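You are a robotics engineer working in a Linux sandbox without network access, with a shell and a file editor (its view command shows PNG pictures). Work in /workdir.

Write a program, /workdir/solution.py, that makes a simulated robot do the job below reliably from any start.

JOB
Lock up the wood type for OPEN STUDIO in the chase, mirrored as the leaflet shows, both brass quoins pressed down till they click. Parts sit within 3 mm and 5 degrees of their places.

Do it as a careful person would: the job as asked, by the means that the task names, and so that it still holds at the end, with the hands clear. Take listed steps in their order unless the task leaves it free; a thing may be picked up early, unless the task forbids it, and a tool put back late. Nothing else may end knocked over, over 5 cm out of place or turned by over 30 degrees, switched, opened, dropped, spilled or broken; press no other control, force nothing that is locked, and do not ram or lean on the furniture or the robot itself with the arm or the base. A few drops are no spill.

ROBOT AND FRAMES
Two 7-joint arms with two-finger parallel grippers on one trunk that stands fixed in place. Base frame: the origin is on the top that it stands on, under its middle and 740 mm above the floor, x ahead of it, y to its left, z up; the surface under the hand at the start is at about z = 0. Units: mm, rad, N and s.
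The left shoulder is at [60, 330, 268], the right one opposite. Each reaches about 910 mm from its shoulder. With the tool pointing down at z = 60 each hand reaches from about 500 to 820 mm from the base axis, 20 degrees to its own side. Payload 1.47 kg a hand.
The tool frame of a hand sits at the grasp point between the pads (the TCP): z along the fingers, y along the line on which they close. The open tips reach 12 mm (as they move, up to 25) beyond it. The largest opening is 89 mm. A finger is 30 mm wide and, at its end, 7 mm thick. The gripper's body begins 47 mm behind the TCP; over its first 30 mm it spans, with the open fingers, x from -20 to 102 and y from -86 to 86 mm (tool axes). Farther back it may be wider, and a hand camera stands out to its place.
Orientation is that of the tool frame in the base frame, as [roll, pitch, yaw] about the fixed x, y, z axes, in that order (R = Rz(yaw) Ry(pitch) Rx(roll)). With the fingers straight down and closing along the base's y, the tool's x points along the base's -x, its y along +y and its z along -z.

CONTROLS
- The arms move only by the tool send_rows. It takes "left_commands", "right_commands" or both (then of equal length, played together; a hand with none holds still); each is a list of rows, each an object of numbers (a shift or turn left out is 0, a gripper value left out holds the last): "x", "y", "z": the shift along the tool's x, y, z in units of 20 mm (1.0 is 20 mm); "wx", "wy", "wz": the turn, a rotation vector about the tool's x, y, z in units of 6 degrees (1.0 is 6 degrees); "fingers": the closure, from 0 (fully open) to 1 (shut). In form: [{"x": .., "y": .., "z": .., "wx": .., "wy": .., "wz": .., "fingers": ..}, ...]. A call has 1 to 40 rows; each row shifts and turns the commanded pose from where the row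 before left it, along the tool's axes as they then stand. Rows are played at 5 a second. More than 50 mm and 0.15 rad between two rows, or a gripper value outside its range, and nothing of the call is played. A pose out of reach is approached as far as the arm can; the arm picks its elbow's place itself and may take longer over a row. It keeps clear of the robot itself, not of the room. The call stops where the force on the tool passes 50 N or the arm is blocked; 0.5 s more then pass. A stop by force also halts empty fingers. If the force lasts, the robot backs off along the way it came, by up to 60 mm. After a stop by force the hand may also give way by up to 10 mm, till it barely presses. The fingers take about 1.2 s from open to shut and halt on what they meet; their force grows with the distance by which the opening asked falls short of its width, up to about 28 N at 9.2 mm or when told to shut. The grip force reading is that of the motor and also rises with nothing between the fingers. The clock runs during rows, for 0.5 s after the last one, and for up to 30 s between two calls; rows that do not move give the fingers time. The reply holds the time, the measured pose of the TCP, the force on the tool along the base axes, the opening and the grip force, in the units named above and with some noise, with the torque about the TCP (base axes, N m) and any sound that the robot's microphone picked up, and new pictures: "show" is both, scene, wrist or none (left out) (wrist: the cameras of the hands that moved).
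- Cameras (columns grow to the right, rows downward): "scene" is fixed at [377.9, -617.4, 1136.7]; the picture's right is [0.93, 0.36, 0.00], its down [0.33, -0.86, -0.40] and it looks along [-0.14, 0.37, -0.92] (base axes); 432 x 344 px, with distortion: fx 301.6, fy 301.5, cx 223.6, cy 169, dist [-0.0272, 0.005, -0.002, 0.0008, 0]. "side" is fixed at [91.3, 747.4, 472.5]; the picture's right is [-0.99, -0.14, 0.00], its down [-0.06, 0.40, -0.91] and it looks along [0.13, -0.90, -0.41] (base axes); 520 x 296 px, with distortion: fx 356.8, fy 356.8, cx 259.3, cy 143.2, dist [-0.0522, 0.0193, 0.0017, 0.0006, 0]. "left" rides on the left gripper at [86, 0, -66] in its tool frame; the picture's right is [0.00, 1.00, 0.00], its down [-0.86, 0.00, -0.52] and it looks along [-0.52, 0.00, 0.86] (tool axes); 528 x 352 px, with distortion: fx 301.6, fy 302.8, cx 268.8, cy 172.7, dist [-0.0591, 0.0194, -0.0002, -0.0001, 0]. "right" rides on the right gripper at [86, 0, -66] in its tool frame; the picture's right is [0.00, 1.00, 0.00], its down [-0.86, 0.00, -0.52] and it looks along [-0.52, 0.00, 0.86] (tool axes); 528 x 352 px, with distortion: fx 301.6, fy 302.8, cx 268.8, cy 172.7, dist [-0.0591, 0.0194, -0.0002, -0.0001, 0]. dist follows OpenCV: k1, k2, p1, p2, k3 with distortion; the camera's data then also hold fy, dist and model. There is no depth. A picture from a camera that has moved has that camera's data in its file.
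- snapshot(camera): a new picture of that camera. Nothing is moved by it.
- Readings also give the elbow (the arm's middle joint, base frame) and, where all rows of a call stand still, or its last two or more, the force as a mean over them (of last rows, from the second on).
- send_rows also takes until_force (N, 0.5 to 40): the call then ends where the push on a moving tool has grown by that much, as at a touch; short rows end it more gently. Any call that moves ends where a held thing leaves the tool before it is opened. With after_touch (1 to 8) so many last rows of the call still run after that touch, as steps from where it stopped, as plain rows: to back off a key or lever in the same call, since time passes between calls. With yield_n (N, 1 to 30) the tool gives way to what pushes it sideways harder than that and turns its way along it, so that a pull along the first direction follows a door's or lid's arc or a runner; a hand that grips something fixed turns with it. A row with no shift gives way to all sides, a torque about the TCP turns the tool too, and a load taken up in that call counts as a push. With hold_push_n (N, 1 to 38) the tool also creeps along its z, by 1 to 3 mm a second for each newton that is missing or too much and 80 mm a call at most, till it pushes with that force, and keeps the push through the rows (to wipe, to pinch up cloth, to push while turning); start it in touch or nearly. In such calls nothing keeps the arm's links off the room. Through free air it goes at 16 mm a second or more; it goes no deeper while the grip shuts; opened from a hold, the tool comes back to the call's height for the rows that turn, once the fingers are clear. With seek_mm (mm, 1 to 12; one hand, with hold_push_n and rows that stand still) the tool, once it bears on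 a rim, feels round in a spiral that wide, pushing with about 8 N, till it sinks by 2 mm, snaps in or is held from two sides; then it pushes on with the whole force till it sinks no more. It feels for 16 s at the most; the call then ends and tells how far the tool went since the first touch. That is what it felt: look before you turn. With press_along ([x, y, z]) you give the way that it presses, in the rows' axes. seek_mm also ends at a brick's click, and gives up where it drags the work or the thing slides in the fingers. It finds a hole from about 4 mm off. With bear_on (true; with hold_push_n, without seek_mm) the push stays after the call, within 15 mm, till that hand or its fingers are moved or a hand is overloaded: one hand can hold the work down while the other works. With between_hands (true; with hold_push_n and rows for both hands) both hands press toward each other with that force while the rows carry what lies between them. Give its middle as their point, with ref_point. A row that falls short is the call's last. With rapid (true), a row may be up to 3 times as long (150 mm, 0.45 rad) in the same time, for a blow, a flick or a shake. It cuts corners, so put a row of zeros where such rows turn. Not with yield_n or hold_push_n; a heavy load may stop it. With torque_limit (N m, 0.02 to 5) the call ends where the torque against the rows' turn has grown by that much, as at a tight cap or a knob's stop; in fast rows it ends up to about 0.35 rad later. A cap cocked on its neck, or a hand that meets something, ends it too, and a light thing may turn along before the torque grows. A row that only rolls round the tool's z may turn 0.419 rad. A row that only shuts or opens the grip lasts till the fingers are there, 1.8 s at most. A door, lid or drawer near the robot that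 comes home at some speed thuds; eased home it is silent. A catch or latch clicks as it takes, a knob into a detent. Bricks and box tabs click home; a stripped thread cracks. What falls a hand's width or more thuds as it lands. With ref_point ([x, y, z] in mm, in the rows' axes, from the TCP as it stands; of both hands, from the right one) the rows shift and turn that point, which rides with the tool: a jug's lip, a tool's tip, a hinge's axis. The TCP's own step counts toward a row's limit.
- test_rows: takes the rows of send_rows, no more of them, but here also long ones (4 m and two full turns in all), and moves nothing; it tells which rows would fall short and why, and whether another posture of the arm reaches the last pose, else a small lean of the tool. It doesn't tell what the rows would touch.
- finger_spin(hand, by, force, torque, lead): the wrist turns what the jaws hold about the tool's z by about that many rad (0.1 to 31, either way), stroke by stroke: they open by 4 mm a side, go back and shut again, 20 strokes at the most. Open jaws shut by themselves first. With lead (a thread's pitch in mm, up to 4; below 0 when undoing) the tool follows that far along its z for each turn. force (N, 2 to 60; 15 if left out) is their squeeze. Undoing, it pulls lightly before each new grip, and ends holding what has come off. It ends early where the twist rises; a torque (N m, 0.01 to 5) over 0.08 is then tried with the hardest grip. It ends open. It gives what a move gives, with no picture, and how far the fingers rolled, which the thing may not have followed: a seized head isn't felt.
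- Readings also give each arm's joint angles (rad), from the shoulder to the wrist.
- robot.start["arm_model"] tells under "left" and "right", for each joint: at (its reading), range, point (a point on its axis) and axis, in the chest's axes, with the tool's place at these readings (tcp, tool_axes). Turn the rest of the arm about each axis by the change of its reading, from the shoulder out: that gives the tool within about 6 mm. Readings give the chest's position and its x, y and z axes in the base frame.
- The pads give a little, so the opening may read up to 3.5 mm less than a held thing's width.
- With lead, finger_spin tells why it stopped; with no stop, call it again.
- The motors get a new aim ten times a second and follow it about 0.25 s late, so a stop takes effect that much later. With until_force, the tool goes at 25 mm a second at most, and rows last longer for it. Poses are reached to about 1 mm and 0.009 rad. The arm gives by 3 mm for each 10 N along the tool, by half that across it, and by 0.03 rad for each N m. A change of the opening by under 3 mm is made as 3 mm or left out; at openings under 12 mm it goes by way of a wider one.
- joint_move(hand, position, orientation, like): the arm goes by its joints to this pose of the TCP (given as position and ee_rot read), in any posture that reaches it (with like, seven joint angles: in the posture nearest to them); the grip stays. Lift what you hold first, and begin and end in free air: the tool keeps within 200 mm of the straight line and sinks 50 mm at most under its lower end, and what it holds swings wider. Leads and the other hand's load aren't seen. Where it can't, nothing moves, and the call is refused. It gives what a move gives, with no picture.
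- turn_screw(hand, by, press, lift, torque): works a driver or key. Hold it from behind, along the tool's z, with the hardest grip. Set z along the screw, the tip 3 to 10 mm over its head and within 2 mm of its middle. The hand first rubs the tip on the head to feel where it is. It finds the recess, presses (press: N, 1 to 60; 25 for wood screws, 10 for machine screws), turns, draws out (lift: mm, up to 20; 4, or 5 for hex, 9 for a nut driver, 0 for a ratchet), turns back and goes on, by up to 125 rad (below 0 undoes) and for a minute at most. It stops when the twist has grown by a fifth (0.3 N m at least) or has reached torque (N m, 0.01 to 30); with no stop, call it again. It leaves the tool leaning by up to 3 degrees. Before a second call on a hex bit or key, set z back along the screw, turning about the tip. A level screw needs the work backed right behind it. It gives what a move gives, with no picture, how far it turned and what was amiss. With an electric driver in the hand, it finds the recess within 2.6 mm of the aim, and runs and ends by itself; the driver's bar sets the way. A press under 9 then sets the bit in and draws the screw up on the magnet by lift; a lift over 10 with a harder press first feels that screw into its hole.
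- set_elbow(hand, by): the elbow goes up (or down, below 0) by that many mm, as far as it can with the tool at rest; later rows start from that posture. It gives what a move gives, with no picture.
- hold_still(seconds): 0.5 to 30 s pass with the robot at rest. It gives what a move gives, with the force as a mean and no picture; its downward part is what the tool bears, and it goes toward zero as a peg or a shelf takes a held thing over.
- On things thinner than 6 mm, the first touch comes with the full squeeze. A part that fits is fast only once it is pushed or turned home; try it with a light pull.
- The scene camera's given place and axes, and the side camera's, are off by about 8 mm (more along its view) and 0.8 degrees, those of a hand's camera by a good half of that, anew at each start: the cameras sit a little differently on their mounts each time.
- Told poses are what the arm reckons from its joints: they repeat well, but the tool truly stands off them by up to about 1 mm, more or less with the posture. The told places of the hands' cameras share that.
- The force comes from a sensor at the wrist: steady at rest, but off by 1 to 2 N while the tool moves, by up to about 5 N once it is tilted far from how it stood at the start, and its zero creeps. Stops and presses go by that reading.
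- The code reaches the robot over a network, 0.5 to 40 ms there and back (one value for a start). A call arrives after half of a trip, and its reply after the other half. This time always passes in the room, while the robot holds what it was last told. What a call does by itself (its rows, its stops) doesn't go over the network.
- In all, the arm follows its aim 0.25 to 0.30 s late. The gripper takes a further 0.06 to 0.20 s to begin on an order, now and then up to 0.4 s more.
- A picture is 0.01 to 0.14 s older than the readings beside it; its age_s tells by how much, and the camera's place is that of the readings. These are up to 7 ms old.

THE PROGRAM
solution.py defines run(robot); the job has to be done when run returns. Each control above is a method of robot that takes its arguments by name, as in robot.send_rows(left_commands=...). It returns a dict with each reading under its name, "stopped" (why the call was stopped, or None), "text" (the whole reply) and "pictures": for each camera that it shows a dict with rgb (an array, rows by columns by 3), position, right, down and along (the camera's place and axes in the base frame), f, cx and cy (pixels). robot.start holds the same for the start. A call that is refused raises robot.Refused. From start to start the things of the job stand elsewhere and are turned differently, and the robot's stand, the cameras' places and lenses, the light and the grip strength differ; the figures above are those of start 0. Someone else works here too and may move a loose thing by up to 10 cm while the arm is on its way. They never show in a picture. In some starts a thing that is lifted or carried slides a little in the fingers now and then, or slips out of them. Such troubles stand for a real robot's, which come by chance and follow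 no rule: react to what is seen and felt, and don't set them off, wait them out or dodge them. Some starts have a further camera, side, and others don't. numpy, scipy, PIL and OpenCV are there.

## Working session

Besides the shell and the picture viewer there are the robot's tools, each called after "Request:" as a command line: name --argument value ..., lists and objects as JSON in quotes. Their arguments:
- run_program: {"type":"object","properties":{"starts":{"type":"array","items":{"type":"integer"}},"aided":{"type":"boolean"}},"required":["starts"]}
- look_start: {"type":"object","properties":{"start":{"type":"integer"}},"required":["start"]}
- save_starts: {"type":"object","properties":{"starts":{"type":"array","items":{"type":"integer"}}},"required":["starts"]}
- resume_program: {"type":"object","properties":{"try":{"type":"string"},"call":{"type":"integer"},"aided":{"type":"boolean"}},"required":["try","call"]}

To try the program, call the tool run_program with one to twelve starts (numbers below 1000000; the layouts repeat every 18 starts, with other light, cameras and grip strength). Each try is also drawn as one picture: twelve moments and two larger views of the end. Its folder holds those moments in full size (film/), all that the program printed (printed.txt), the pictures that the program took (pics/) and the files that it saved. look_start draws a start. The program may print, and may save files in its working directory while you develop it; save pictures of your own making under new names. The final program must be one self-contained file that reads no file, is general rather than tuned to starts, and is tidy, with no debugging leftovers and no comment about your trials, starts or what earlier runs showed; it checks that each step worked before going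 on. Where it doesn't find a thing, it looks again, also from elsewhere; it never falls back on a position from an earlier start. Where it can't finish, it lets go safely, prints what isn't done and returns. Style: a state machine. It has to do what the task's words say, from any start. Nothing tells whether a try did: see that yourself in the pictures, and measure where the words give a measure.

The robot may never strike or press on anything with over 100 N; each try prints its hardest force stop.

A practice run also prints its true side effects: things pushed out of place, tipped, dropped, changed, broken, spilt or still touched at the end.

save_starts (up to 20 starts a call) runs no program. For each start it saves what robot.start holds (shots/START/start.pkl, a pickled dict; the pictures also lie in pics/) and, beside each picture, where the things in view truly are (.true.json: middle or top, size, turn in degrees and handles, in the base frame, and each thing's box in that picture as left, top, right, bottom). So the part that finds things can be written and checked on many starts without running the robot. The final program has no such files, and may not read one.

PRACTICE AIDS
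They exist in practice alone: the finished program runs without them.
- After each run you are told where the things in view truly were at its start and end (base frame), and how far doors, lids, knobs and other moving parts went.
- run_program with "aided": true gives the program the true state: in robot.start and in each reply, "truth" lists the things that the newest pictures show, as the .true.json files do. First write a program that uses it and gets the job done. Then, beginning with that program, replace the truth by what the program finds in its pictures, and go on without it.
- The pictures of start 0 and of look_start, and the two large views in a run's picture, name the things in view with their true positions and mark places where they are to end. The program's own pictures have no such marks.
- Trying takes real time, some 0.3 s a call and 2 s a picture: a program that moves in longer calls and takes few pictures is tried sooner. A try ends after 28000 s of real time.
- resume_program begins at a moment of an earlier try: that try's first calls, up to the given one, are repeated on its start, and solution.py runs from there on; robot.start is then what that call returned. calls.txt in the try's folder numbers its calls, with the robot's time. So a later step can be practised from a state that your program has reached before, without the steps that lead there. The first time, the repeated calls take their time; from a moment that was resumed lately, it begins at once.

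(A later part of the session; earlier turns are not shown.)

```bash
cd /workdir && cat src/e_arm.py src/f_bench.py
```

```text
# ------------------------------------------------------------------------------------ the arms

OPEN = 88.8
FINGER_HALF_WIDTH, PLATE, RIB = 15.0, 6.7, 13.3
DOWN = turn(Y, 180)
CAMERA = shift(86.5, 0, -66.5) @ turn(Z, 90) @ turn(X, -31.13)
ROW_SHIFT, ROW_TURN, ROWS_PER_CALL = 45.0, 0.14, 40
UPPER_ARM, FOREARM = np.array([52.5, 293.0]), np.array([-77.5, 342.6])
WRIST_BACK, WRIST_ASIDE, ARM_RADIUS = 247.0, 76.0, 55.0


class Trouble(Exception):
    """A step did not go as planned."""


def tip_reach(opening):
    """How far the fingertips stand beyond the TCP."""
    return np.sqrt(55 ** 2 - (opening / 2 - 9) ** 2) - 30.04


def finger_boxes(opening):
    tip, boxes = tip_reach(opening), []
    for side in (1, -1):
        inner = side * opening / 2
        boxes += [Box.between((-FINGER_HALF_WIDTH, inner, tip - 42), (FINGER_HALF_WIDTH, inner + side * PLATE, tip)),
                  Box.between((-9, inner, tip - 44), (9, inner + side * RIB, tip - 8))]
    return boxes


def palm_boxes(opening):
    links = [Box.between((-18, side * opening / 2, -90), (18, side * (opening / 2 + 42), tip_reach(opening) - 44))
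             for side in (1, -1)]
    return links + [Box.between((-20, -55, -77), (20, 55, -47)), Box.between((-38, -55, -160), (38, 55, -77)),
                    Box.between((20, -25, -95), (102, 25, -47))]


@lru_cache(maxsize=None)
def hand_points(opening, fine):
    return np.concatenate([box.surface(4 if fine else 15) for box in finger_boxes(opening)] +
                          [box.surface(12 if fine else 30) for box in palm_boxes(opening)])


def pointing(yaw, lean=0.0):
    """The tool pointing down; at yaw 0 its camera is toward the robot, and a lean above 0 raises the camera."""
    return turn(Z, yaw) @ DOWN @ turn(Y, lean)


def solve_arm(shoulder, poses):
    """The elbow-up posture for each tool pose.

    Returns the joint angles (as of a right arm), points along the arm, and the margin to what it can't do.
    """
    poses = np.reshape(poses, (-1, 4, 4))
    along, closing = poses[:, :3, 2], poses[:, :3, 1]
    hub = poses[:, :3, 3] - WRIST_BACK * along - shoulder
    upper, fore = np.linalg.norm(UPPER_ARM), np.linalg.norm(FOREARM)
    aside = unit(hub * (1, 1, 0))
    for _ in range(14):
        wrist = hub - WRIST_ASIDE * aside
        out, span = unit(wrist * (1, 1, 0)), np.linalg.norm(wrist, axis=1)
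        radius = (wrist * out).sum(1)
        slope = np.arctan2(radius, wrist[:, 2])
        rise = slope - np.arccos(np.clip((upper ** 2 + span ** 2 - fore ** 2) / (2 * upper * span), -1, 1))
        fall = slope + np.arccos(np.clip((fore ** 2 + span ** 2 - upper ** 2) / (2 * fore * span), -1, 1))
        pitch = fall - np.arctan2(*FOREARM)
        axis = np.sin(pitch)[:, None] * out + np.cos(pitch)[:, None] * Z
        hinge = unit(np.cross(axis, along))
        unsettled = np.linalg.norm(np.cross(hinge, -along) - aside, axis=1)
        aside = unit(0.4 * aside + np.cross(hinge, -along))
    across, second = np.cross(Z, out), rise - np.arctan2(*UPPER_ARM)
    joints = np.degrees(np.stack([
        np.arctan2(out[:, 1], out[:, 0]), second, 0 * second, pitch - second,
        np.arctan2(-(hinge * np.cross(across, axis)).sum(1), (hinge * across).sum(1)),
        np.arccos(np.clip((axis * along).sum(1), -1, 1)),
        np.arctan2(-(closing * aside).sum(1), -(closing * hinge).sum(1))], 1))
    margin = np.min([(632 - span) / 3, (radius - 100) / 2, 150 - np.abs(joints[:, 0]), 177 - joints[:, 3],
                     110 - np.abs(joints[:, 4]), joints[:, 5] - 22, 160 - joints[:, 5], 163 - np.abs(joints[:, 6]),
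                     60 - 2000 * unsettled], 0)
    elbow = upper * (np.sin(rise)[:, None] * out + np.cos(rise)[:, None] * Z)
    points = [hub + 70 * along, hub, wrist] + [wrist + share * (elbow - wrist) for share in (0.2, 0.4, 0.6, 0.8, 1)]
    return joints, shoulder + np.stack(points, 1), margin


def yaw_and_lean(pose):
    """Splits a tool's orientation into a yaw and the rotation vector of its lean, which turns with that yaw."""
    upright = Rotation.from_matrix((pose @ DOWN)[:3, :3])
    yaw = 2 * np.degrees(np.arctan2(*upright.as_quat()[2:]))
    return yaw, (Rotation.from_euler('z', -yaw, degrees=True) * upright).as_rotvec()


def line(start, goal, step):
    """Poses along the straight way, no more than `step` apart."""
    count = int(np.ceil(max(distance(start, goal) / step, np.radians(angle_between(start, goal)) / ROW_TURN, 1e-3)))
    return [blend(start, goal, (k + 1) / count) for k in range(count)]


def rows_along(start, path):
    rows = []
    for before, pose in zip([start, *path], path):
        step = np.r_[(inverse(before) @ pose)[:3, 3] / 20, np.degrees(rotation_between(before, pose)) / 6]
        rows.append(dict(zip(('x', 'y', 'z', 'wx', 'wy', 'wz'), map(float, step))))
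    return rows


class Hand:
    """One arm with its gripper and camera."""

    def __init__(self, robot, name):
        self.robot, self.name = robot, name
        self.side = 1 if name == 'left' else -1
        self.shoulder = np.add(robot.start['chest position'], robot.start['arm_model'][name]['point'][1])
        self.mount = CAMERA
        self.offset = np.zeros(3)   # from the told TCP to the true one, as the chase shows it
        self.load = None            # the part held, with its pose in the tool's frame
        self.parked = False
        self.read(robot.start)
        self.aim = self.told

    def read(self, reply):
        self.reply = reply
        self.told = frame(Rotation.from_euler('xyz', reply[f'{self.name}_ee_rot']).as_matrix(),
                          reply[f'{self.name}_position'])
        self.width = float(np.clip(reply[f'{self.name}_width'], 0, OPEN))
        self.joints = np.degrees(reply[f'{self.name}_joint angles']) * np.resize([-self.side, 1], 7)

    @property
    def pose(self):
        return moved(self.told, self.offset)

    @property
    def target(self):
        """The commanded pose, from which the next row starts."""
        return moved(self.aim, self.offset)

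    def margin(self, poses):
        return solve_arm(self.shoulder, poses)[2]

    def wind(self, poses):
        """How far the last joint stands turned at each pose."""
        return solve_arm(self.shoulder, poses)[0][:, 6]

    def sweep(self, start, vias, goal, wind=None):
        """Poses, a row apart, from start to goal by way of some points, with the wrist turning within its range."""
        stops = np.array([start[:3, 3], *vias, goal[:3, 3]])
        lengths = np.r_[0, np.cumsum(np.linalg.norm(np.diff(stops, axis=0), axis=1) + 1e-3)]
        share = np.linspace(0, 1, 301)
        points = np.stack([np.interp(share * lengths[-1], lengths, column) for column in stops.T], 1)
        bearing = np.unwrap(heading(points - self.shoulder), period=360)
        winds = self.wind([start, goal])
        ends = []
        for pose, at, wound in zip((start, goal), bearing[[0, -1]], (winds[0] if wind is None else wind, winds[1])):
            yaw, lean = yaw_and_lean(pose)
            ends.append(np.r_[180 - wound + wrap(yaw - at - 180 + wound), lean])
        mixed = ends[0] + share[:, None] * (ends[1] - ends[0])
        turns = Rotation.from_euler('z', (bearing + mixed[:, 0])[:, None], degrees=True) * Rotation.from_rotvec(mixed[:, 1:])
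        effort = np.r_[0, np.cumsum(np.maximum((turns[:-1].inv() * turns[1:]).magnitude() / ROW_TURN,
                                               np.linalg.norm(np.diff(points, axis=0), axis=1) / ROW_SHIFT) + 1e-9)]
        count = int(np.ceil(effort[-1] * 1.06))
        chosen = np.abs(effort - effort[-1] * np.arange(1, count + 1)[:, None] / count).argmin(1)
        return [frame(rotation, point) @ DOWN for rotation, point in zip(turns[chosen].as_matrix(), points[chosen])]

    def would_reach(self, path):
        """Asks the robot whether it can follow the path."""
        every = int(np.ceil(len(path) / ROWS_PER_CALL))
        rows = rows_along(self.target, path[::-1][::every][::-1])
        return 'fall short' not in self.robot.test_rows(**{f'{self.name}_commands': rows})['text']

    def follow(self, path, opening=None, **options):
        """Plays a path, one pose a row, and tells whether it got to the end."""
        self.parked = False
        for first in range(0, len(path), ROWS_PER_CALL):
            piece = path[first:first + ROWS_PER_CALL]
            rows = rows_along(self.target, piece)
            if opening is not None:
                rows[0]['fingers'] = float(np.clip(1 - opening / OPEN, 0, 1))
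            if first + ROWS_PER_CALL < len(path):
                settings = {name: value for name, value in options.items() if name != 'show'}
            else:
                settings = options
            self.read(self.robot.send_rows(**{f'{self.name}_commands': rows}, **settings))
            planned = moved(piece[-1], -self.offset)
            if self.reply['stopped'] or distance(planned, self.told) > 12 or angle_between(planned, self.told) > 4 \
                    or any('out of reach' in name for name in self.reply):
                self.aim = self.told
                return False
            self.aim = blend(planned, self.told, min(1.0, 0.25 + distance(planned, self.aim) / 200))
        return True

    def move(self, goal, step=ROW_SHIFT, **options):
        if not self.follow(line(self.target, goal, step), **options):
            raise Trouble(f'the {self.name} hand stopped on its way: {self.reply["stopped"] or "out of reach"}')

    def feel(self, goal, force, slow=4.0, step=0.5):
        """Moves straight toward the goal, creeping over the last stretch, and tells whether it met something."""
        start = self.target
        brake = blend(start, goal, max(0.0, 1 - slow / max(distance(start, goal), 1e-3)))
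        return not self.follow(line(start, brake, 5) + line(brake, goal, step), until_force=force)

    def grip(self, opening):
        self.follow([self.target], opening)

    def picture(self):
        """A new picture from the hand's camera, with the fingers marked as in the way."""
        if self.name not in (self.reply.get('pictures') or {}) or self.reply is self.robot.start:
            self.follow([self.target], show='wrist')
        view = self.view_of(self.reply['pictures'][self.name])
        self.reply = dict(self.reply, pictures={})
        return view

    def view_of(self, picture):
        opening = self.width + (2 if self.load else 0)
        boxes = finger_boxes(opening) + palm_boxes(opening)[:2]
        return View(picture, self.pose @ self.mount, [box.placed(self.pose) for box in boxes])

    def lift_elbow(self):
        """Raises the elbow, with the tool at rest, if it has sunk to one side."""
        sunk = solve_arm(self.shoulder, self.told)[1][0, -1, 2] - self.reply[f'{self.name}_elbow'][2]
        if sunk > 25:
            self.read(self.robot.set_elbow(hand=self.name, by=float(sunk)))
            self.aim = self.told

    def straighten(self):
        """Brings the elbow back over the arm if it has swung aside or the wrist has flipped."""
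        if max(abs(self.joints[2]), abs(self.joints[4])) > 25:
            like = np.radians(solve_arm(self.shoulder, self.told)[0][0] * np.resize([-self.side, 1], 7))
            try:
                self.read(self.robot.joint_move(
                    hand=self.name, position=self.told[:3, 3].tolist(), like=like.tolist(),
                    orientation=Rotation.from_matrix(self.told[:3, :3]).as_euler('xyz').tolist()))
                self.aim = self.told
            except self.robot.Refused:
                print(f'the {self.name} arm keeps its posture')

# ------------------------------------------------------------------------------------ what lies where

ROWS = (('star', 'O', 'P', 'E', 'N', 'star'), ('S', 'T', 'U', 'D', 'I', 'O'))


@dataclass(eq=False)
class Slot:
    """A place in the forme. Its part goes home `toward` what it bears on and `along` that into the corner."""
    kind: Kind
    pose: np.ndarray
    toward: np.ndarray
    along: np.ndarray
    part: Part = None
    locked: bool = False
    pushes: int = 0
    tries: int = 0

    @property
    def is_quoin(self):
        return self.kind.stuff == 'brass'


def forme():
    """The leaflet's steps in their order; each row reads from right to left."""
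    slots, y = [], 0.0
    for names, spacer in zip(ROWS, (REGLET, LONG_BAR)):
        x = 0.0
        for name in names:
            width = BLOCKS[name].size[0]
            slots.append(Slot(BLOCKS[name], shift(x - width / 2, y - BLOCK_LENGTH / 2, BLOCK_HEIGHT / 2), Y, X))
            x -= width
        thickness, length, height = spacer.size
        x = -length
        slots.append(Slot(spacer, shift(x / 2, y - BLOCK_LENGTH - thickness / 2, height / 2) @ turn(Z, 90), Y, X))
        y -= BLOCK_LENGTH + thickness
    thickness, length, height = SHORT_BAR.size
    slots.append(Slot(SHORT_BAR, shift(x - thickness / 2, -length / 2, height / 2), X, Y))
    height = LONG_QUOIN.size[2]
    slots.append(Slot(LONG_QUOIN, shift(x / 2, (y - DEPTH) / 2, height / 2) @ turn(Z, 90), Y, X))
    slots.append(Slot(SHORT_QUOIN, shift((x - thickness - WIDTH) / 2, -length / 2, height / 2), X, Y))
    return slots


class Bench:
    """All that is known about the table and the things on it."""

    def __init__(self, hands):
        self.chase = self.leaflet = None
        self.slots = forme()
        self.loose = []
        self.leads = []         # places where something showed that could not be made out
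        self.fallen = set()     # kinds that may lie any way up
        self.stands = [Column((0, 0), 72, 1200)]
        for hand in hands:
            self.stands += [Column(hand.shoulder, 64, 25), Column(hand.shoulder, 50, 320)]
        low, high = TABLE.bounds()
        self.cells = np.stack(np.meshgrid(np.arange(low[0] + 20, high[0], 30), np.arange(low[1] + 20, high[1], 30), [10]),
                              -1).reshape(-1, 3)
        self.seen = np.zeros(len(self.cells), bool)
        self.curiosity = np.ones(len(self.cells))

    def place_of(self, slot):
        return self.chase @ slot.pose

    def outward(self, way):
        """A direction in the chase as the base frame has it."""
        return self.chase[:3, :3] @ way

    def error(self, slot):
        """The offset (chase axes) and the turn by which a slot's part stands off its place."""
        place = self.place_of(slot)
        pose = slot.kind.nearest_alike(slot.part.pose, place)
        return (pose - place)[:3, 3] @ self.chase[:3, :3], angle_between(pose, place)

    def parts(self):
        return self.loose + [slot.part for slot in self.slots if slot.part]

    def tall_things(self):
        stand = Box.between((-8, -SHEET_WIDTH / 2 - 8, -300), (SHEET_LENGTH + 8, SHEET_WIDTH / 2 + 8, 6), SHEET_PLANE)
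        return self.stands + ([] if self.leaflet is None else [stand.placed(self.leaflet)])

    def ironwork(self):
        return [] if self.chase is None else [box.placed(self.chase) for box in WALLS + LUGS + [STONE]]

    def screens(self, without=None):
        """What may hide a part from a camera."""
        sheet = [] if self.leaflet is None else [SHEET.placed(self.leaflet)]
        posts = [Box(stand.pose, stand.half * (0.8, 0.8, 1)) for stand in self.stands]
        iron = [Box(box.pose, box.half - 0.3) for box in self.ironwork()]
        return sheet + posts + iron + [part.body for part in self.parts() if part is not without]

    def obstacles(self, without=None):
        ground = Box(TABLE.pose, TABLE.half + (900, 900, 0))
        return [ground] + self.tall_things() + self.ironwork() + [p.box for p in self.parts() if p is not without]

    def align(self, hand, view, extra=()):
        """Corrects the hand's own idea of where it is by the chase in its picture."""
        screens = [box.placed(self.chase) for box in WALLS + LUGS] + [part.body for part in self.parts()] + list(extra)
        spread = np.array([1.0, 1.0, 1e-3, 1e-5, 1e-5, 1e-5])
        pose, support, count = fit_pose([view], CHASE_EDGES, self.chase, spread, (3, 2, 1.5, 1), screens)
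        if support > 0.5 and count > 50 and view.grain(apply(pose, CHASE_MIDDLE)) < 1.0:
            change = (self.chase - pose)[:3, 3]
            hand.offset = hand.offset + change
            view.pose = moved(view.pose, change)
            view.screens = [box.placed(shift(*change)) for box in view.screens]

    def track(self, view, part, closely):
        """Follows a known part into a new picture. Returns None where too little of it is in sight."""
        screens = self.screens(without=part)
        top = part.kind.core[apply(part.pose, part.kind.core)[:, 2] > part.middle[2] + 2]
        if view.shows(apply(part.pose, top), screens).mean() < 0.6 or view.grain(part.middle) > 1.9:
            return None
        reach = max(2.0, (1.5 + 2 * part.grain) / view.grain(part.middle))
        fits = [match([view], part.kind, part.pose, FLAT, (reach, 0.6 * reach, 1.5, 1), screens)]
        if closely and fits[0].score < SURE:
            for dx, dy in itertools.product((-4, 0, 4), repeat=2):
                fits.append(match([view], part.kind, shift(dx, dy) @ part.pose, FLAT, (reach, reach, 2, 1.5, 1), screens))
        return max(fits, key=lambda fit: fit.score)

    def observe(self, view, focus=None):
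        """Brings the loose parts up to date from a picture. The part in focus is made out anew."""
        for part in list(self.loose):
            fit = self.track(view, part, part is focus)
            if fit is None:
                continue
            if fit.score > UNLIKE and (part is focus or fit.grain < 0.8 * part.grain):
                width, length, height = fit.kind.extent(turn(Z, -yaw_of(fit.pose)) @ fit.pose)
                footprint = shift(*fit.middle - Z * height / 2) @ turn(Z, yaw_of(fit.pose))
                rivals = identify(view, footprint, width, length, self.fallen, self.screens(without=part))
                fit = max([fit] + rivals, key=lambda option: option.score)
            if fit.score < (LIKELY if part is focus else UNLIKE):
                self.lose(part)
            elif part is focus or fit.score > LIKELY and (fit.grain < part.grain or distance(fit.pose, part.pose) > 4):
                vars(part).update(vars(fit))
        self.discover(view, 0.0)
        self.leads = [lead for lead in self.leads if all(part.box.gap(lead) > 8 for part in self.parts())]
        corners = self.cells[:, None] + 35 * np.array([X, Y, -X, -Y])
        clear = view.shows(self.cells, self.screens()[:6]) & view.shows(corners).all(1)
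        self.seen |= clear & (view.grain(self.cells) < 1.6)

    def discover(self, view, ground):
        """Adds the parts on a level that nothing known accounts for."""
        screens = self.screens()
        blocking = screens[:len(screens) - len(self.parts())]
        for footprint, width, length, whole in footprints(view, ground, view.covered(screens, 3), blocking):
            if view.grain(footprint[:3, 3]) > 1.9 or width < 6 or length > 260:
                continue
            options = identify(view, footprint, width, length, self.fallen, screens)
            if options and options[0].score > (LIKELY if whole else SURE):
                self.loose.append(options[0])
            elif all(np.linalg.norm(lead - footprint[:3, 3]) > 40 for lead in self.leads):
                self.leads.append(footprint[:3, 3] + 8 * Z)

    def lose(self, part):
        """Forgets where a part is and wants its surroundings looked at again."""
        self.loose = [other for other in self.loose if other is not part]
        for slot in self.slots:
            if slot.part is part:
                slot.part, slot.locked = None, False
        near = np.linalg.norm((self.cells - part.middle)[:, :2], axis=1) < 150
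        self.seen &= ~near
        self.curiosity[near] = 8

    def check_forme(self, view, focus=None):
        """Brings the parts in the chase up to date from a picture."""
        for slot in self.slots:
            fit = slot.part and self.track(view, slot.part, True)
            if fit and fit.grain < 1.0:
                if fit.score > (UNLIKE if slot is focus else LIKELY):
                    vars(slot.part).update(vars(fit))
                elif slot is focus:
                    self.fallen.add(slot.kind)
                    self.lose(slot.part)

    def free_spots(self, kind, without=None):
        """Middles of the patches of table that were seen empty."""
        things = [thing for thing in self.obstacles(without)[1:]]
        room = np.min([thing.gap(self.cells) for thing in things] +
                      [np.linalg.norm(self.cells - lead, axis=1) - 40 for lead in self.leads], 0)
        inland = -Box(TABLE.pose, TABLE.half + 500 * Z).gap(self.cells)
        return self.cells[self.seen & (np.minimum(room, inland - 60) > kind.size[1] / 2 + 30)] * (1, 1, 0)


def yaw_of(pose):
    """The heading of the first of a part's axes that lies level."""
    return heading(pose[:3, int(abs(pose[2, 0]) > 0.7)])


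def levelled(pose):
    """The way a part lies, squared to the base axes."""
    rotation = (turn(Z, -yaw_of(pose)) @ pose)[:3, :3]
    options = Rotation.create_group('O').as_matrix()
    return frame(options[np.argmax((options * rotation).sum((1, 2)))])
```

```bash
cd /workdir && cat src/g_plans.py
```

```text
# ------------------------------------------------------------------------------------ planning

TRAVEL_FLOOR = 46.0     # nothing on the table or in the chase is higher
LOOK_HEIGHT = 100.0
RELEASE = 6.0           # the jaws let go by opening this much wider than the part
UPPER_ARM_ROOM = 100.0  # round the other arm's shoulder
NEARLY_SHUT = 4.0
RAKE_GAP = 2.5          # a finger that is to push a part comes down this far behind it
HANDOVER_OFFSET = 44.0


@dataclass
class Grasp:
    """The tool's pose in the frame of a part, and what the part is taken for."""
    hand: Hand
    pose: np.ndarray
    width: float
    rest: np.ndarray = None     # the way it is to be set aside on the table
    to_hand_over: bool = False
    opening: float = OPEN


def cheapest(costs, options, judge, patience=60):
    """The option for which its cost plus what `judge` adds is least; `judge` gives None for one that won't do."""
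    best, least = None, np.inf
    for index in np.argsort(costs)[:patience]:
        if costs[index] >= least:
            break
        extra = judge(options[index])
        if extra is not None and costs[index] + extra < least:
            best, least = options[index], costs[index] + extra
    return best


def strain(margin):
    """The cost of working near the limits of an arm."""
    return np.where(margin < 0, np.inf, 0.4 * np.maximum(14 - margin, 0))


def tool_at(tips, closing, along, width):
    """The tool's pose with its fingertips at a point, shut on something that wide."""
    return frame(np.array([np.cross(closing, along), closing, along]).T, tips - tip_reach(width - 2) * along)


def grasps_for_slot(slot):
    """Tool poses, in the part's frame, with which it can go into its slot."""
    kind, toward, along = slot.kind, slot.toward @ slot.pose[:3, :3], slot.along @ slot.pose[:3, :3]
    width, height = abs(toward @ kind.size), kind.size[2]
    if kind.glyph:
        depth, offsets = height - 8, [kind.size[0] / 2 - FINGER_HALF_WIDTH - min(4.5, kind.size[0] / 4)]
    elif slot.is_quoin:
        depth, offsets = 8, [0]
    else:
        depth, offsets = (11 if kind is REGLET else 7), [12, -12, 0, 30, -30]
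    return [(tool_at((height / 2 - depth) * Z + offset * along, side * toward, -Z, width), width, abs(offset) / 30)
            for offset in offsets for side in (1, -1)]


def grasps_for_table(kind, lie, rest):
    """Tool poses, in the part's frame, that take it from one way of lying and can leave it in another."""
    up, new_up, found = lie[2, :3], rest[2, :3], []
    for axis, width in zip(np.eye(3), kind.size):
        if width > 70 or abs(axis @ up) + abs(axis @ new_up) > 0.5 or (kind.glyph and axis[2]):
            continue
        for closing in axis, -axis:
            aside = np.cross(closing, -up)
            height, span = abs(up @ kind.size), abs(aside @ kind.size)
            if up @ new_up > 0.5:
                offsets = (0, 25, -25, 50, -50) if span > 70 else (0, 10, -10)
                for lean, offset, depth in itertools.product(np.radians((0, 12, -12, 24, -22)), offsets, (15, 7)):
                    tips = max(height - depth, 3 + FINGER_HALF_WIDTH * abs(np.sin(lean))) - height / 2
                    pose = tool_at(tips * up + offset * aside, closing, np.sin(lean) * aside - np.cos(lean) * up, width)
                    found.append((pose, width, 8 * abs(lean) + abs(offset) / span * 10 + (depth < 10) * 4))
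            elif aside @ new_up > 0.5:
                for lean in np.radians((30, 25, 20)):
                    tips = (2 + FINGER_HALF_WIDTH * np.sin(lean) - height / 2) * up
                    tips = tips + (2 + FINGER_HALF_WIDTH * np.cos(lean) - span / 2) * new_up
                    pose = tool_at(tips, closing, -np.cos(lean) * up - np.sin(lean) * new_up, width)
                    found.append((pose, width, 3 - 4 * lean))
    return found


def handover_grasp(up, end):
    """The tool's pose in the reglet's frame, coming down on one of its ends with the camera outward."""
    closing = np.cross(-up, end * Y)
    width, height = abs(closing @ REGLET.size), abs(up @ REGLET.size)
    return tool_at(HANDOVER_OFFSET * end * Y + max(3 - height / 2, -2) * up, closing, -up, width), width


def over(point, height, yaw, lean=0.0):
    """The tool's pose from which its camera has the point in the clear part of its picture."""
    return shift(*point) @ pointing(yaw, lean) @ shift(0.4 * (height + 66) - 86, 0, -height)


class Planner:
    """Chooses poses and ways that the arms can take without touching anything."""

    def __init__(self, bench, hands):
        self.bench, self.hands = bench, hands
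        self.barred = []    # (hand, pose) that turned out not to work

    def other(self, hand):
        return self.hands[hand is self.hands[0]]

    def body_of(self, hand, pose, opening):
        arm = solve_arm(hand.shoulder, pose)[1][0]
        return [box.placed(pose) for box in finger_boxes(opening) + palm_boxes(opening)] + \
               [Box(shift(*point), np.full(3, 0.8 * ARM_RADIUS)) for point in arm]

    def room(self, hand, poses, opening, without=None, fine=True, extra=()):
        """The least gap between the hand or its arm and anything else, over the poses."""
        poses = np.reshape(poses, (-1, 4, 4))
        things = self.bench.obstacles(without) + list(extra) + [Column(self.other(hand).shoulder, UPPER_ARM_ROOM, 650)]
        gap = clearance(apply(poses, hand_points(round(opening), fine)), things)
        foreign = [thing for thing in things if np.linalg.norm((thing.pose[:3, 3] - hand.shoulder)[:2]) > 1]
        return min(gap, clearance(solve_arm(hand.shoulder, poses)[1], foreign, 25 + ARM_RADIUS) - ARM_RADIUS)

    def allowed(self, hand, pose):
        return not any(hand is who and distance(pose, there) < 12 and angle_between(pose, there) < 8
                       for who, there in self.barred)

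    def effort(self, hand, poses):
        """About the seconds that it takes the hand to get to each pose, and the strain of standing there."""
        poses = np.reshape(poses, (-1, 4, 4))
        joints, _, margin = solve_arm(hand.shoulder, poses)
        way = np.linalg.norm(poses[:, :3, 3] - hand.pose[:3, 3], axis=1)
        winding = np.abs(joints[:, 6] - hand.joints[6])
        return np.maximum(way / 200, winding / 45) + strain(margin) + 2 * (not self.other(hand).parked)

    def route(self, hand, goal):
        """A path through free air to the goal, or None."""
        start, other = hand.target, self.other(hand)
        extra = self.body_of(other, other.pose, other.width) + [Box.between((-900, -1500, 0), (1500, 1500, TRAVEL_FLOOR))]
        cargo = np.zeros((1, 3)) if hand.load is None else hand.load.box.surface(15)

        def room(poses):
            poses = np.array(poses)
            return min(self.room(hand, poses, OPEN if hand.load is None else hand.width, None, False, extra),
                       clearance(apply(poses, cargo), self.bench.obstacles() + extra))

        least_room = min(14, room([start]), room([goal])) - 3
        least_margin = min(4, *hand.margin([start, goal])) - 4
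        a, b = start[:3, 3] - hand.shoulder, goal[:3, 3] - hand.shoulder
        share = np.array([0.12, 0.3, 0.5, 0.7, 0.88])
        bulge, straight = np.sin(np.pi * share) ** 0.5, a + share[:, None] * (b - a)
        bearings = heading(a) + share * (heading(b) - heading(a))
        radii = np.interp(share, (0, 1), (np.hypot(*a[:2]), np.hypot(*b[:2])))
        ways = [straight] + [np.array([direction(angle) for angle in bearings]) * (radii + wider * bulge)[:, None] +
                             straight * Z for wider in (0, 60, -80, 140, -170, -260)]
        ways = [way + higher * bulge[:, None] * Z for way in ways for higher in (0, 30, 80, 160, 270)]
        ways.sort(key=lambda way: np.linalg.norm(np.diff([a, *way, b], axis=0), axis=1).sum() + way[:, 2].max())
        for way in ways:
            path = hand.sweep(start, way + hand.shoulder, goal, hand.joints[6])
            if hand.margin(path).min() >= least_margin and room(path) >= least_room:
                return path
        return None

    def viewpoint(self, point, heights, hands=None, unlike=()):
        """A hand and a pose from which to look at a point, in another direction than the poses given."""
        options = [(hand, over(point, height, yaw, lean), rank + abs(lean) / 8) for hand in hands or self.hands
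                   for rank, height in enumerate(heights) for yaw in range(0, 360, 20) for lean in (0, 18, -15)]
        costs = np.concatenate([self.effort(hand, [pose for who, pose, _ in options if who is hand])
                                for hand in hands or self.hands]) + [cost for _, _, cost in options]
        costs += [sum(max(0, 100 - angle_between(pose, known)) / 3 for known in unlike) for _, pose, _ in options]
        best = cheapest(costs, options, lambda option: self.free_air(*option[:2]))
        return best and best[:2]

    def free_air(self, hand, pose):
        return 0 if self.allowed(hand, pose) and self.room(hand, pose, OPEN, fine=False) > 15 else None

    def survey_view(self):
        """The hand and the pose that show the most of the table not yet seen, and the cells that it should show."""
        bench = self.bench
        off = np.linalg.norm(bench.cells - apply(bench.chase, CHASE_MIDDLE), axis=1)
        free = np.min([thing.gap(bench.cells) for thing in bench.tall_things() + bench.ironwork()], 0) > 15
        worth = bench.curiosity * ~bench.seen * free * (1.1 - ramp(off, 400, 650))
        poses = np.array([over(cell, 250, yaw) for cell in bench.cells[::7] for yaw in range(0, 360, 45)])
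        local = apply(np.array([inverse(pose @ CAMERA) for pose in poses]), bench.cells)
        across, down = local[..., 0] / np.maximum(local[..., 2], 1), local[..., 1] / np.maximum(local[..., 2], 1)
        shown = (np.abs(across) < 0.68) & (down > -0.44) & (down < 0.14) & (np.linalg.norm(local, axis=2) < 470)
        gain = shown @ worth
        options = [(hand, pose, cells) for hand in self.hands for pose, cells in zip(poses, shown)]
        costs = np.concatenate([(self.effort(hand, poses) + 10) / np.maximum(gain, 1e-9) for hand in self.hands])
        return cheapest(np.where(costs < 60, costs, np.inf), options, lambda option: self.free_air(*option[:2]), 200)

    def judge_grasp(self, grasp, part):
        """Sets how wide the jaws open, and gives the cost of the little room that there is, or None."""
        tool = part.pose @ grasp.pose
        hover = moved(tool, LOOK_HEIGHT * Z)
        if not self.allowed(grasp.hand, tool) or grasp.hand.margin(hover)[0] < -2 \
                or self.room(grasp.hand, hover, OPEN, part, False) < 5:
            return None
        above, best = [moved(tool, height * Z) for height in (8, 25, 55)], None
        if min(self.room(grasp.hand, tool, grasp.width + extra, part) for extra in (-2, 4)) < 1.0:
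            return None
        for extra in (16, 11, 7):
            room = self.room(grasp.hand, above + [moved(tool, 3 * Z)], grasp.width + extra, part)
            cost = (16 - extra) / 4 + 2 * max(0, 4 - room)
            if room > 1.5 and (best is None or cost < best):
                best, grasp.opening = cost, grasp.width + extra
        return best

    def useful_grasps(self, slot, part):
        """The grasps, with their costs, that take a part straight to its slot or else turn it toward upright."""
        kind, lie = part.kind, levelled(part.pose)
        if kind.upright(part.pose):
            place = self.bench.place_of(slot)
            return [(Grasp(hand, same @ pose, width), cost + float(strain(hand.margin(place @ pose))[0]) +
                     abs(np.diff(hand.wind([part.pose @ same @ pose, place @ pose]))[0]) / 45)
                    for same in kind.alike if (part.pose @ same)[2, 2] > 0.8
                    for pose, width, cost in grasps_for_slot(slot) for hand in self.hands]
        if kind is REGLET:
            return [(Grasp(hand, *handover_grasp(lie[2, :3], end), to_hand_over=True), 0)
                    for end in (1, -1) for hand in self.hands]
        rests = [lie @ turn(axis, angle) for axis in (Y, X) for angle in (90, -90)]
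        rests = [rest for rest in rests if kind.upright(rest)] or rests[:2]
        return [(Grasp(hand, pose, width, rest), cost) for rest in rests
                for pose, width, cost in grasps_for_table(kind, lie, rest) for hand in self.hands]

    def best_grasp(self, options, part, judge):
        costs = np.array([cost + np.linalg.norm(part.middle - grasp.hand.shoulder) / 100 for grasp, cost in options])
        for hand in self.hands:
            own = [index for index, (grasp, _) in enumerate(options) if grasp.hand is hand]
            if own:
                costs[own] += self.effort(hand, [part.pose @ options[index][0].pose for index in own])
        return cheapest(costs, [grasp for grasp, _ in options], judge, 120)

    def grasp(self, slot, part):
        """How to take a part on its way to the slot; if nothing else will do, in order to move it to a better spot."""
        lie = levelled(part.pose)

        def judge(grasp):
            cost = self.judge_grasp(grasp, part)
            if cost is None or grasp.rest is None:
                return cost
            held = Part(part.kind, inverse(grasp.pose))
            return None if self.spot(grasp.hand, held, [grasp.rest], part.pose @ grasp.pose, slot, part) is None else cost

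        return self.best_grasp(self.useful_grasps(slot, part), part, judge) or self.best_grasp(
            [(Grasp(hand, pose, width, lie), cost)
             for pose, width, cost in grasps_for_table(part.kind, lie, lie) for hand in self.hands], part, judge)

    def spot(self, hand, load, rests, start, slot=None, without=None):
        """The pose on a free patch of table at which to leave a held part, fit for its next step toward the slot."""
        spots = self.bench.free_spots(load.kind, without)
        radius = np.linalg.norm((spots - hand.shoulder)[:, :2], axis=1)
        way = np.linalg.norm(spots - start[:3, 3], axis=1) / 100 + \
            np.linalg.norm(spots - apply(self.bench.chase, CHASE_MIDDLE), axis=1) / 200 + \
            6 * (1 - ramp(np.linalg.norm(spots, axis=1), 180, 300)) + 3 * (1 - ramp(radius, 250, 330))
        way[(radius < 250) | (radius > 620)] = np.inf
        nearest = [index for index in np.argsort(way)[:80] if np.isfinite(way[index])]
        if not nearest:
            return None
        lies = [shift(z=load.kind.extent(rest)[2] / 2) @ turn(Z, yaw) @ rest for rest in rests for yaw in range(0, 360, 20)]
        options = np.array([moved(lie, spots[index]) for index in nearest for lie in lies])
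        tools = options @ inverse(load.pose)
        joints, _, margin = solve_arm(hand.shoulder, tools)
        margin = np.minimum(margin, hand.margin(shift(z=70) @ tools))
        costs = np.repeat(way[nearest], len(lies)) + 1.5 * strain(margin) + \
            np.abs(joints[:, 6] - hand.wind(start)[0]) / 60 + np.abs(joints[:, 4]) / 30
        width = load.kind.extent(load.pose)[1]

        def judge(pose):
            tool, part = pose @ inverse(load.pose), Part(load.kind, pose)
            if not self.allowed(hand, tool) or self.room(hand, tool, width + 14, without) < 0.3:
                return None
            room = clearance(apply(tool, hand_points(round(width + 14), True)), self.bench.obstacles(without)[1:])
            if room < 8 or slot and not self.best_grasp(self.useful_grasps(slot, part), part,
                                                        lambda grasp: self.judge_grasp(grasp, part)):
                return None
            return (25 - room) / 20

        return cheapest(costs, options, judge, 150)

    def set_down(self, hand, slot):
        """The pose at which to let the held part go: as near its slot as the fingers allow."""
        load, bench = hand.load, self.bench
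        opening, shape = load.kind.extent(load.pose)[1] + RELEASE, load.box.surface(4)
        if slot.kind.stuff == 'dark':
            gaps, lifts, asides = (2.5, 3.5), np.arange(9, 20), (2, 3.5)
        else:
            gaps, lifts, asides = np.arange(12, 24), (0.8, 2.5, 4.5), (2, 3.5, 5.5, 8)
        options = [(same, gap, lift, aside) for same in load.kind.alike
                   for gap, lift, aside in itertools.product(gaps, lifts, asides)
                   if (same @ inverse(load.pose))[2, 2] < -0.9]

        def pose_of(option, slid=0.0):
            same, gap, lift, aside = option
            return moved(bench.place_of(slot) @ same, bench.outward(lift * Z - gap * slot.toward - (aside - slid) * slot.along))

        def judge(option):
            tool = pose_of(option) @ inverse(load.pose)
            beside = clearance(apply(moved(tool, 3 * Z), shape), bench.obstacles())
            if beside < 1.2 or not self.allowed(hand, tool):
                return None
            room = self.room(hand, [tool, moved(tool, 5 * Z), moved(tool, 10 * Z)], opening)
            return None if room < 0.3 else 3 * max(0, 1.8 - room) + 3 * max(0, 1.8 - beside)

        tools = [pose_of(option) @ inverse(load.pose) for option in options]
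        if not tools:
            return None
        costs = self.effort(hand, tools) + [0.1 * gap + 0.5 * lift + 0.3 * aside for _, gap, lift, aside in options]
        best = cheapest(costs, options, judge, 200)
        return best and pose_of(best)

    def rake(self, part, way, travel):
        """A hand, its opening and its pose behind a part, from which it pushes the part that way.

        It pushes with one open finger, rolled so that the other is raised clear, or else with the back
        of its nearly shut fingers.
        """
        corners, across = part.box.corners() - part.middle, np.cross(way, Z)
        half, back = (corners @ across).max(), (corners @ way).min()
        bottom, top = part.body.bounds()[0][2], part.body.bounds()[1][2]
        limit = half + FINGER_HALF_WIDTH - min(2 * half - 2, 22) if half < 30 else 0
        options, costs = [], []
        for hand, side, (opening, roll), offset, height in itertools.product(
                self.hands, (1, -1), ((NEARLY_SHUT, 0), (OPEN, 19), (OPEN, 12)), {0, limit, -limit},
                bottom + np.arange(3.5, min(top - bottom - 3.4, max(5, -0.8 * back)))):
            ahead, down = apply(turn(across, roll), [way, -Z])
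            tip = part.middle * (1, 1, 0) + (back - RAKE_GAP) * way + offset * across + height * Z
            middle = tip + (opening / 2 if roll else -opening / 2 - PLATE) * ahead
            options.append((hand, opening, tool_at(middle, side * ahead, down, opening + 2)))
            costs.append((height - bottom) / 12 + abs(offset) / 10 + 3 * (roll == 0))
        costs = np.array(costs) + np.concatenate([self.effort(hand, [pose for who, _, pose in options if who is hand])
                                                  for hand in self.hands])

        def judge(option):
            hand, opening, tool = option
            if not self.allowed(hand, tool) or self.room(hand, moved(tool, (RAKE_GAP - 0.8) * way), opening) < 0.3:
                return None
            poses = [moved(tool, step) for step in (10 * Z, 4 * Z, 0 * Z, travel / 2 * way, (travel + RAKE_GAP) * way)]
            room = self.room(hand, poses, opening, part)
            return None if room < 0.3 else 4 * max(0, 2 - room)

        return cheapest(costs, options, judge, 400)

    def meeting(self, giver, slot):
        """The reglet's pose in the air at which the other hand can take it by its narrow way, and that hand's grasp."""
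        taker, load = self.other(giver), giver.load
        tool_in_part = inverse(load.pose)
        end, up = np.sign(tool_in_part[1, 3]), -np.sign(tool_in_part[0, 2]) * X
        poses, grasps = [], []
        for new_up in Z, -Z:
            grasp = Grasp(taker, *handover_grasp(new_up, -end))
            high = unit(up + new_up)
            lie = frame(np.array([np.cross(Y, high), Y, high]))
            for x, y, z, yaw in itertools.product(range(230, 520, 45), range(-270, 271, 45), (85, 110), range(0, 360, 20)):
                poses.append(shift(x, y, z) @ turn(Z, yaw) @ lie)
                grasps.append(grasp)
        poses = np.array(poses)
        gives, takes = poses @ tool_in_part, poses @ np.array([grasp.pose for grasp in grasps])
        middles = poses[:, :3, 3] * (1, 1, 0)
        beneath = np.min([thing.gap(middles + 10 * Z) for thing in self.bench.obstacles()[1:]], 0)
        costs = self.effort(giver, gives) + strain(giver.margin(gives)) + 2 * strain(taker.margin(takes)) + \
            poses[:, 2, 3] / 40 + 4 * (1 - ramp(beneath, 0, 80)) + \
            5 * (1 - ramp(STONE.placed(self.bench.chase).gap(middles + 10 * Z), -40, 70))
        costs[giver.side * gives[:, 1, 2] > -0.4] = np.inf

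        def judge(index):
            give, take, width = gives[index], takes[index], grasps[index].width
            ready = take @ shift(z=-60)
            if not self.allowed(giver, give) or taker.margin(ready)[0] < 0:
                return None
            room = min(self.room(giver, give, 50, fine=False),
                       self.room(taker, [take, ready], width + 30, None, False, self.body_of(giver, give, 50)))
            return None if room < 8 else (25 - room) / 5

        index = cheapest(costs, range(len(costs)), judge, 300)
        return None if index is None else (poses[index], grasps[index])
```

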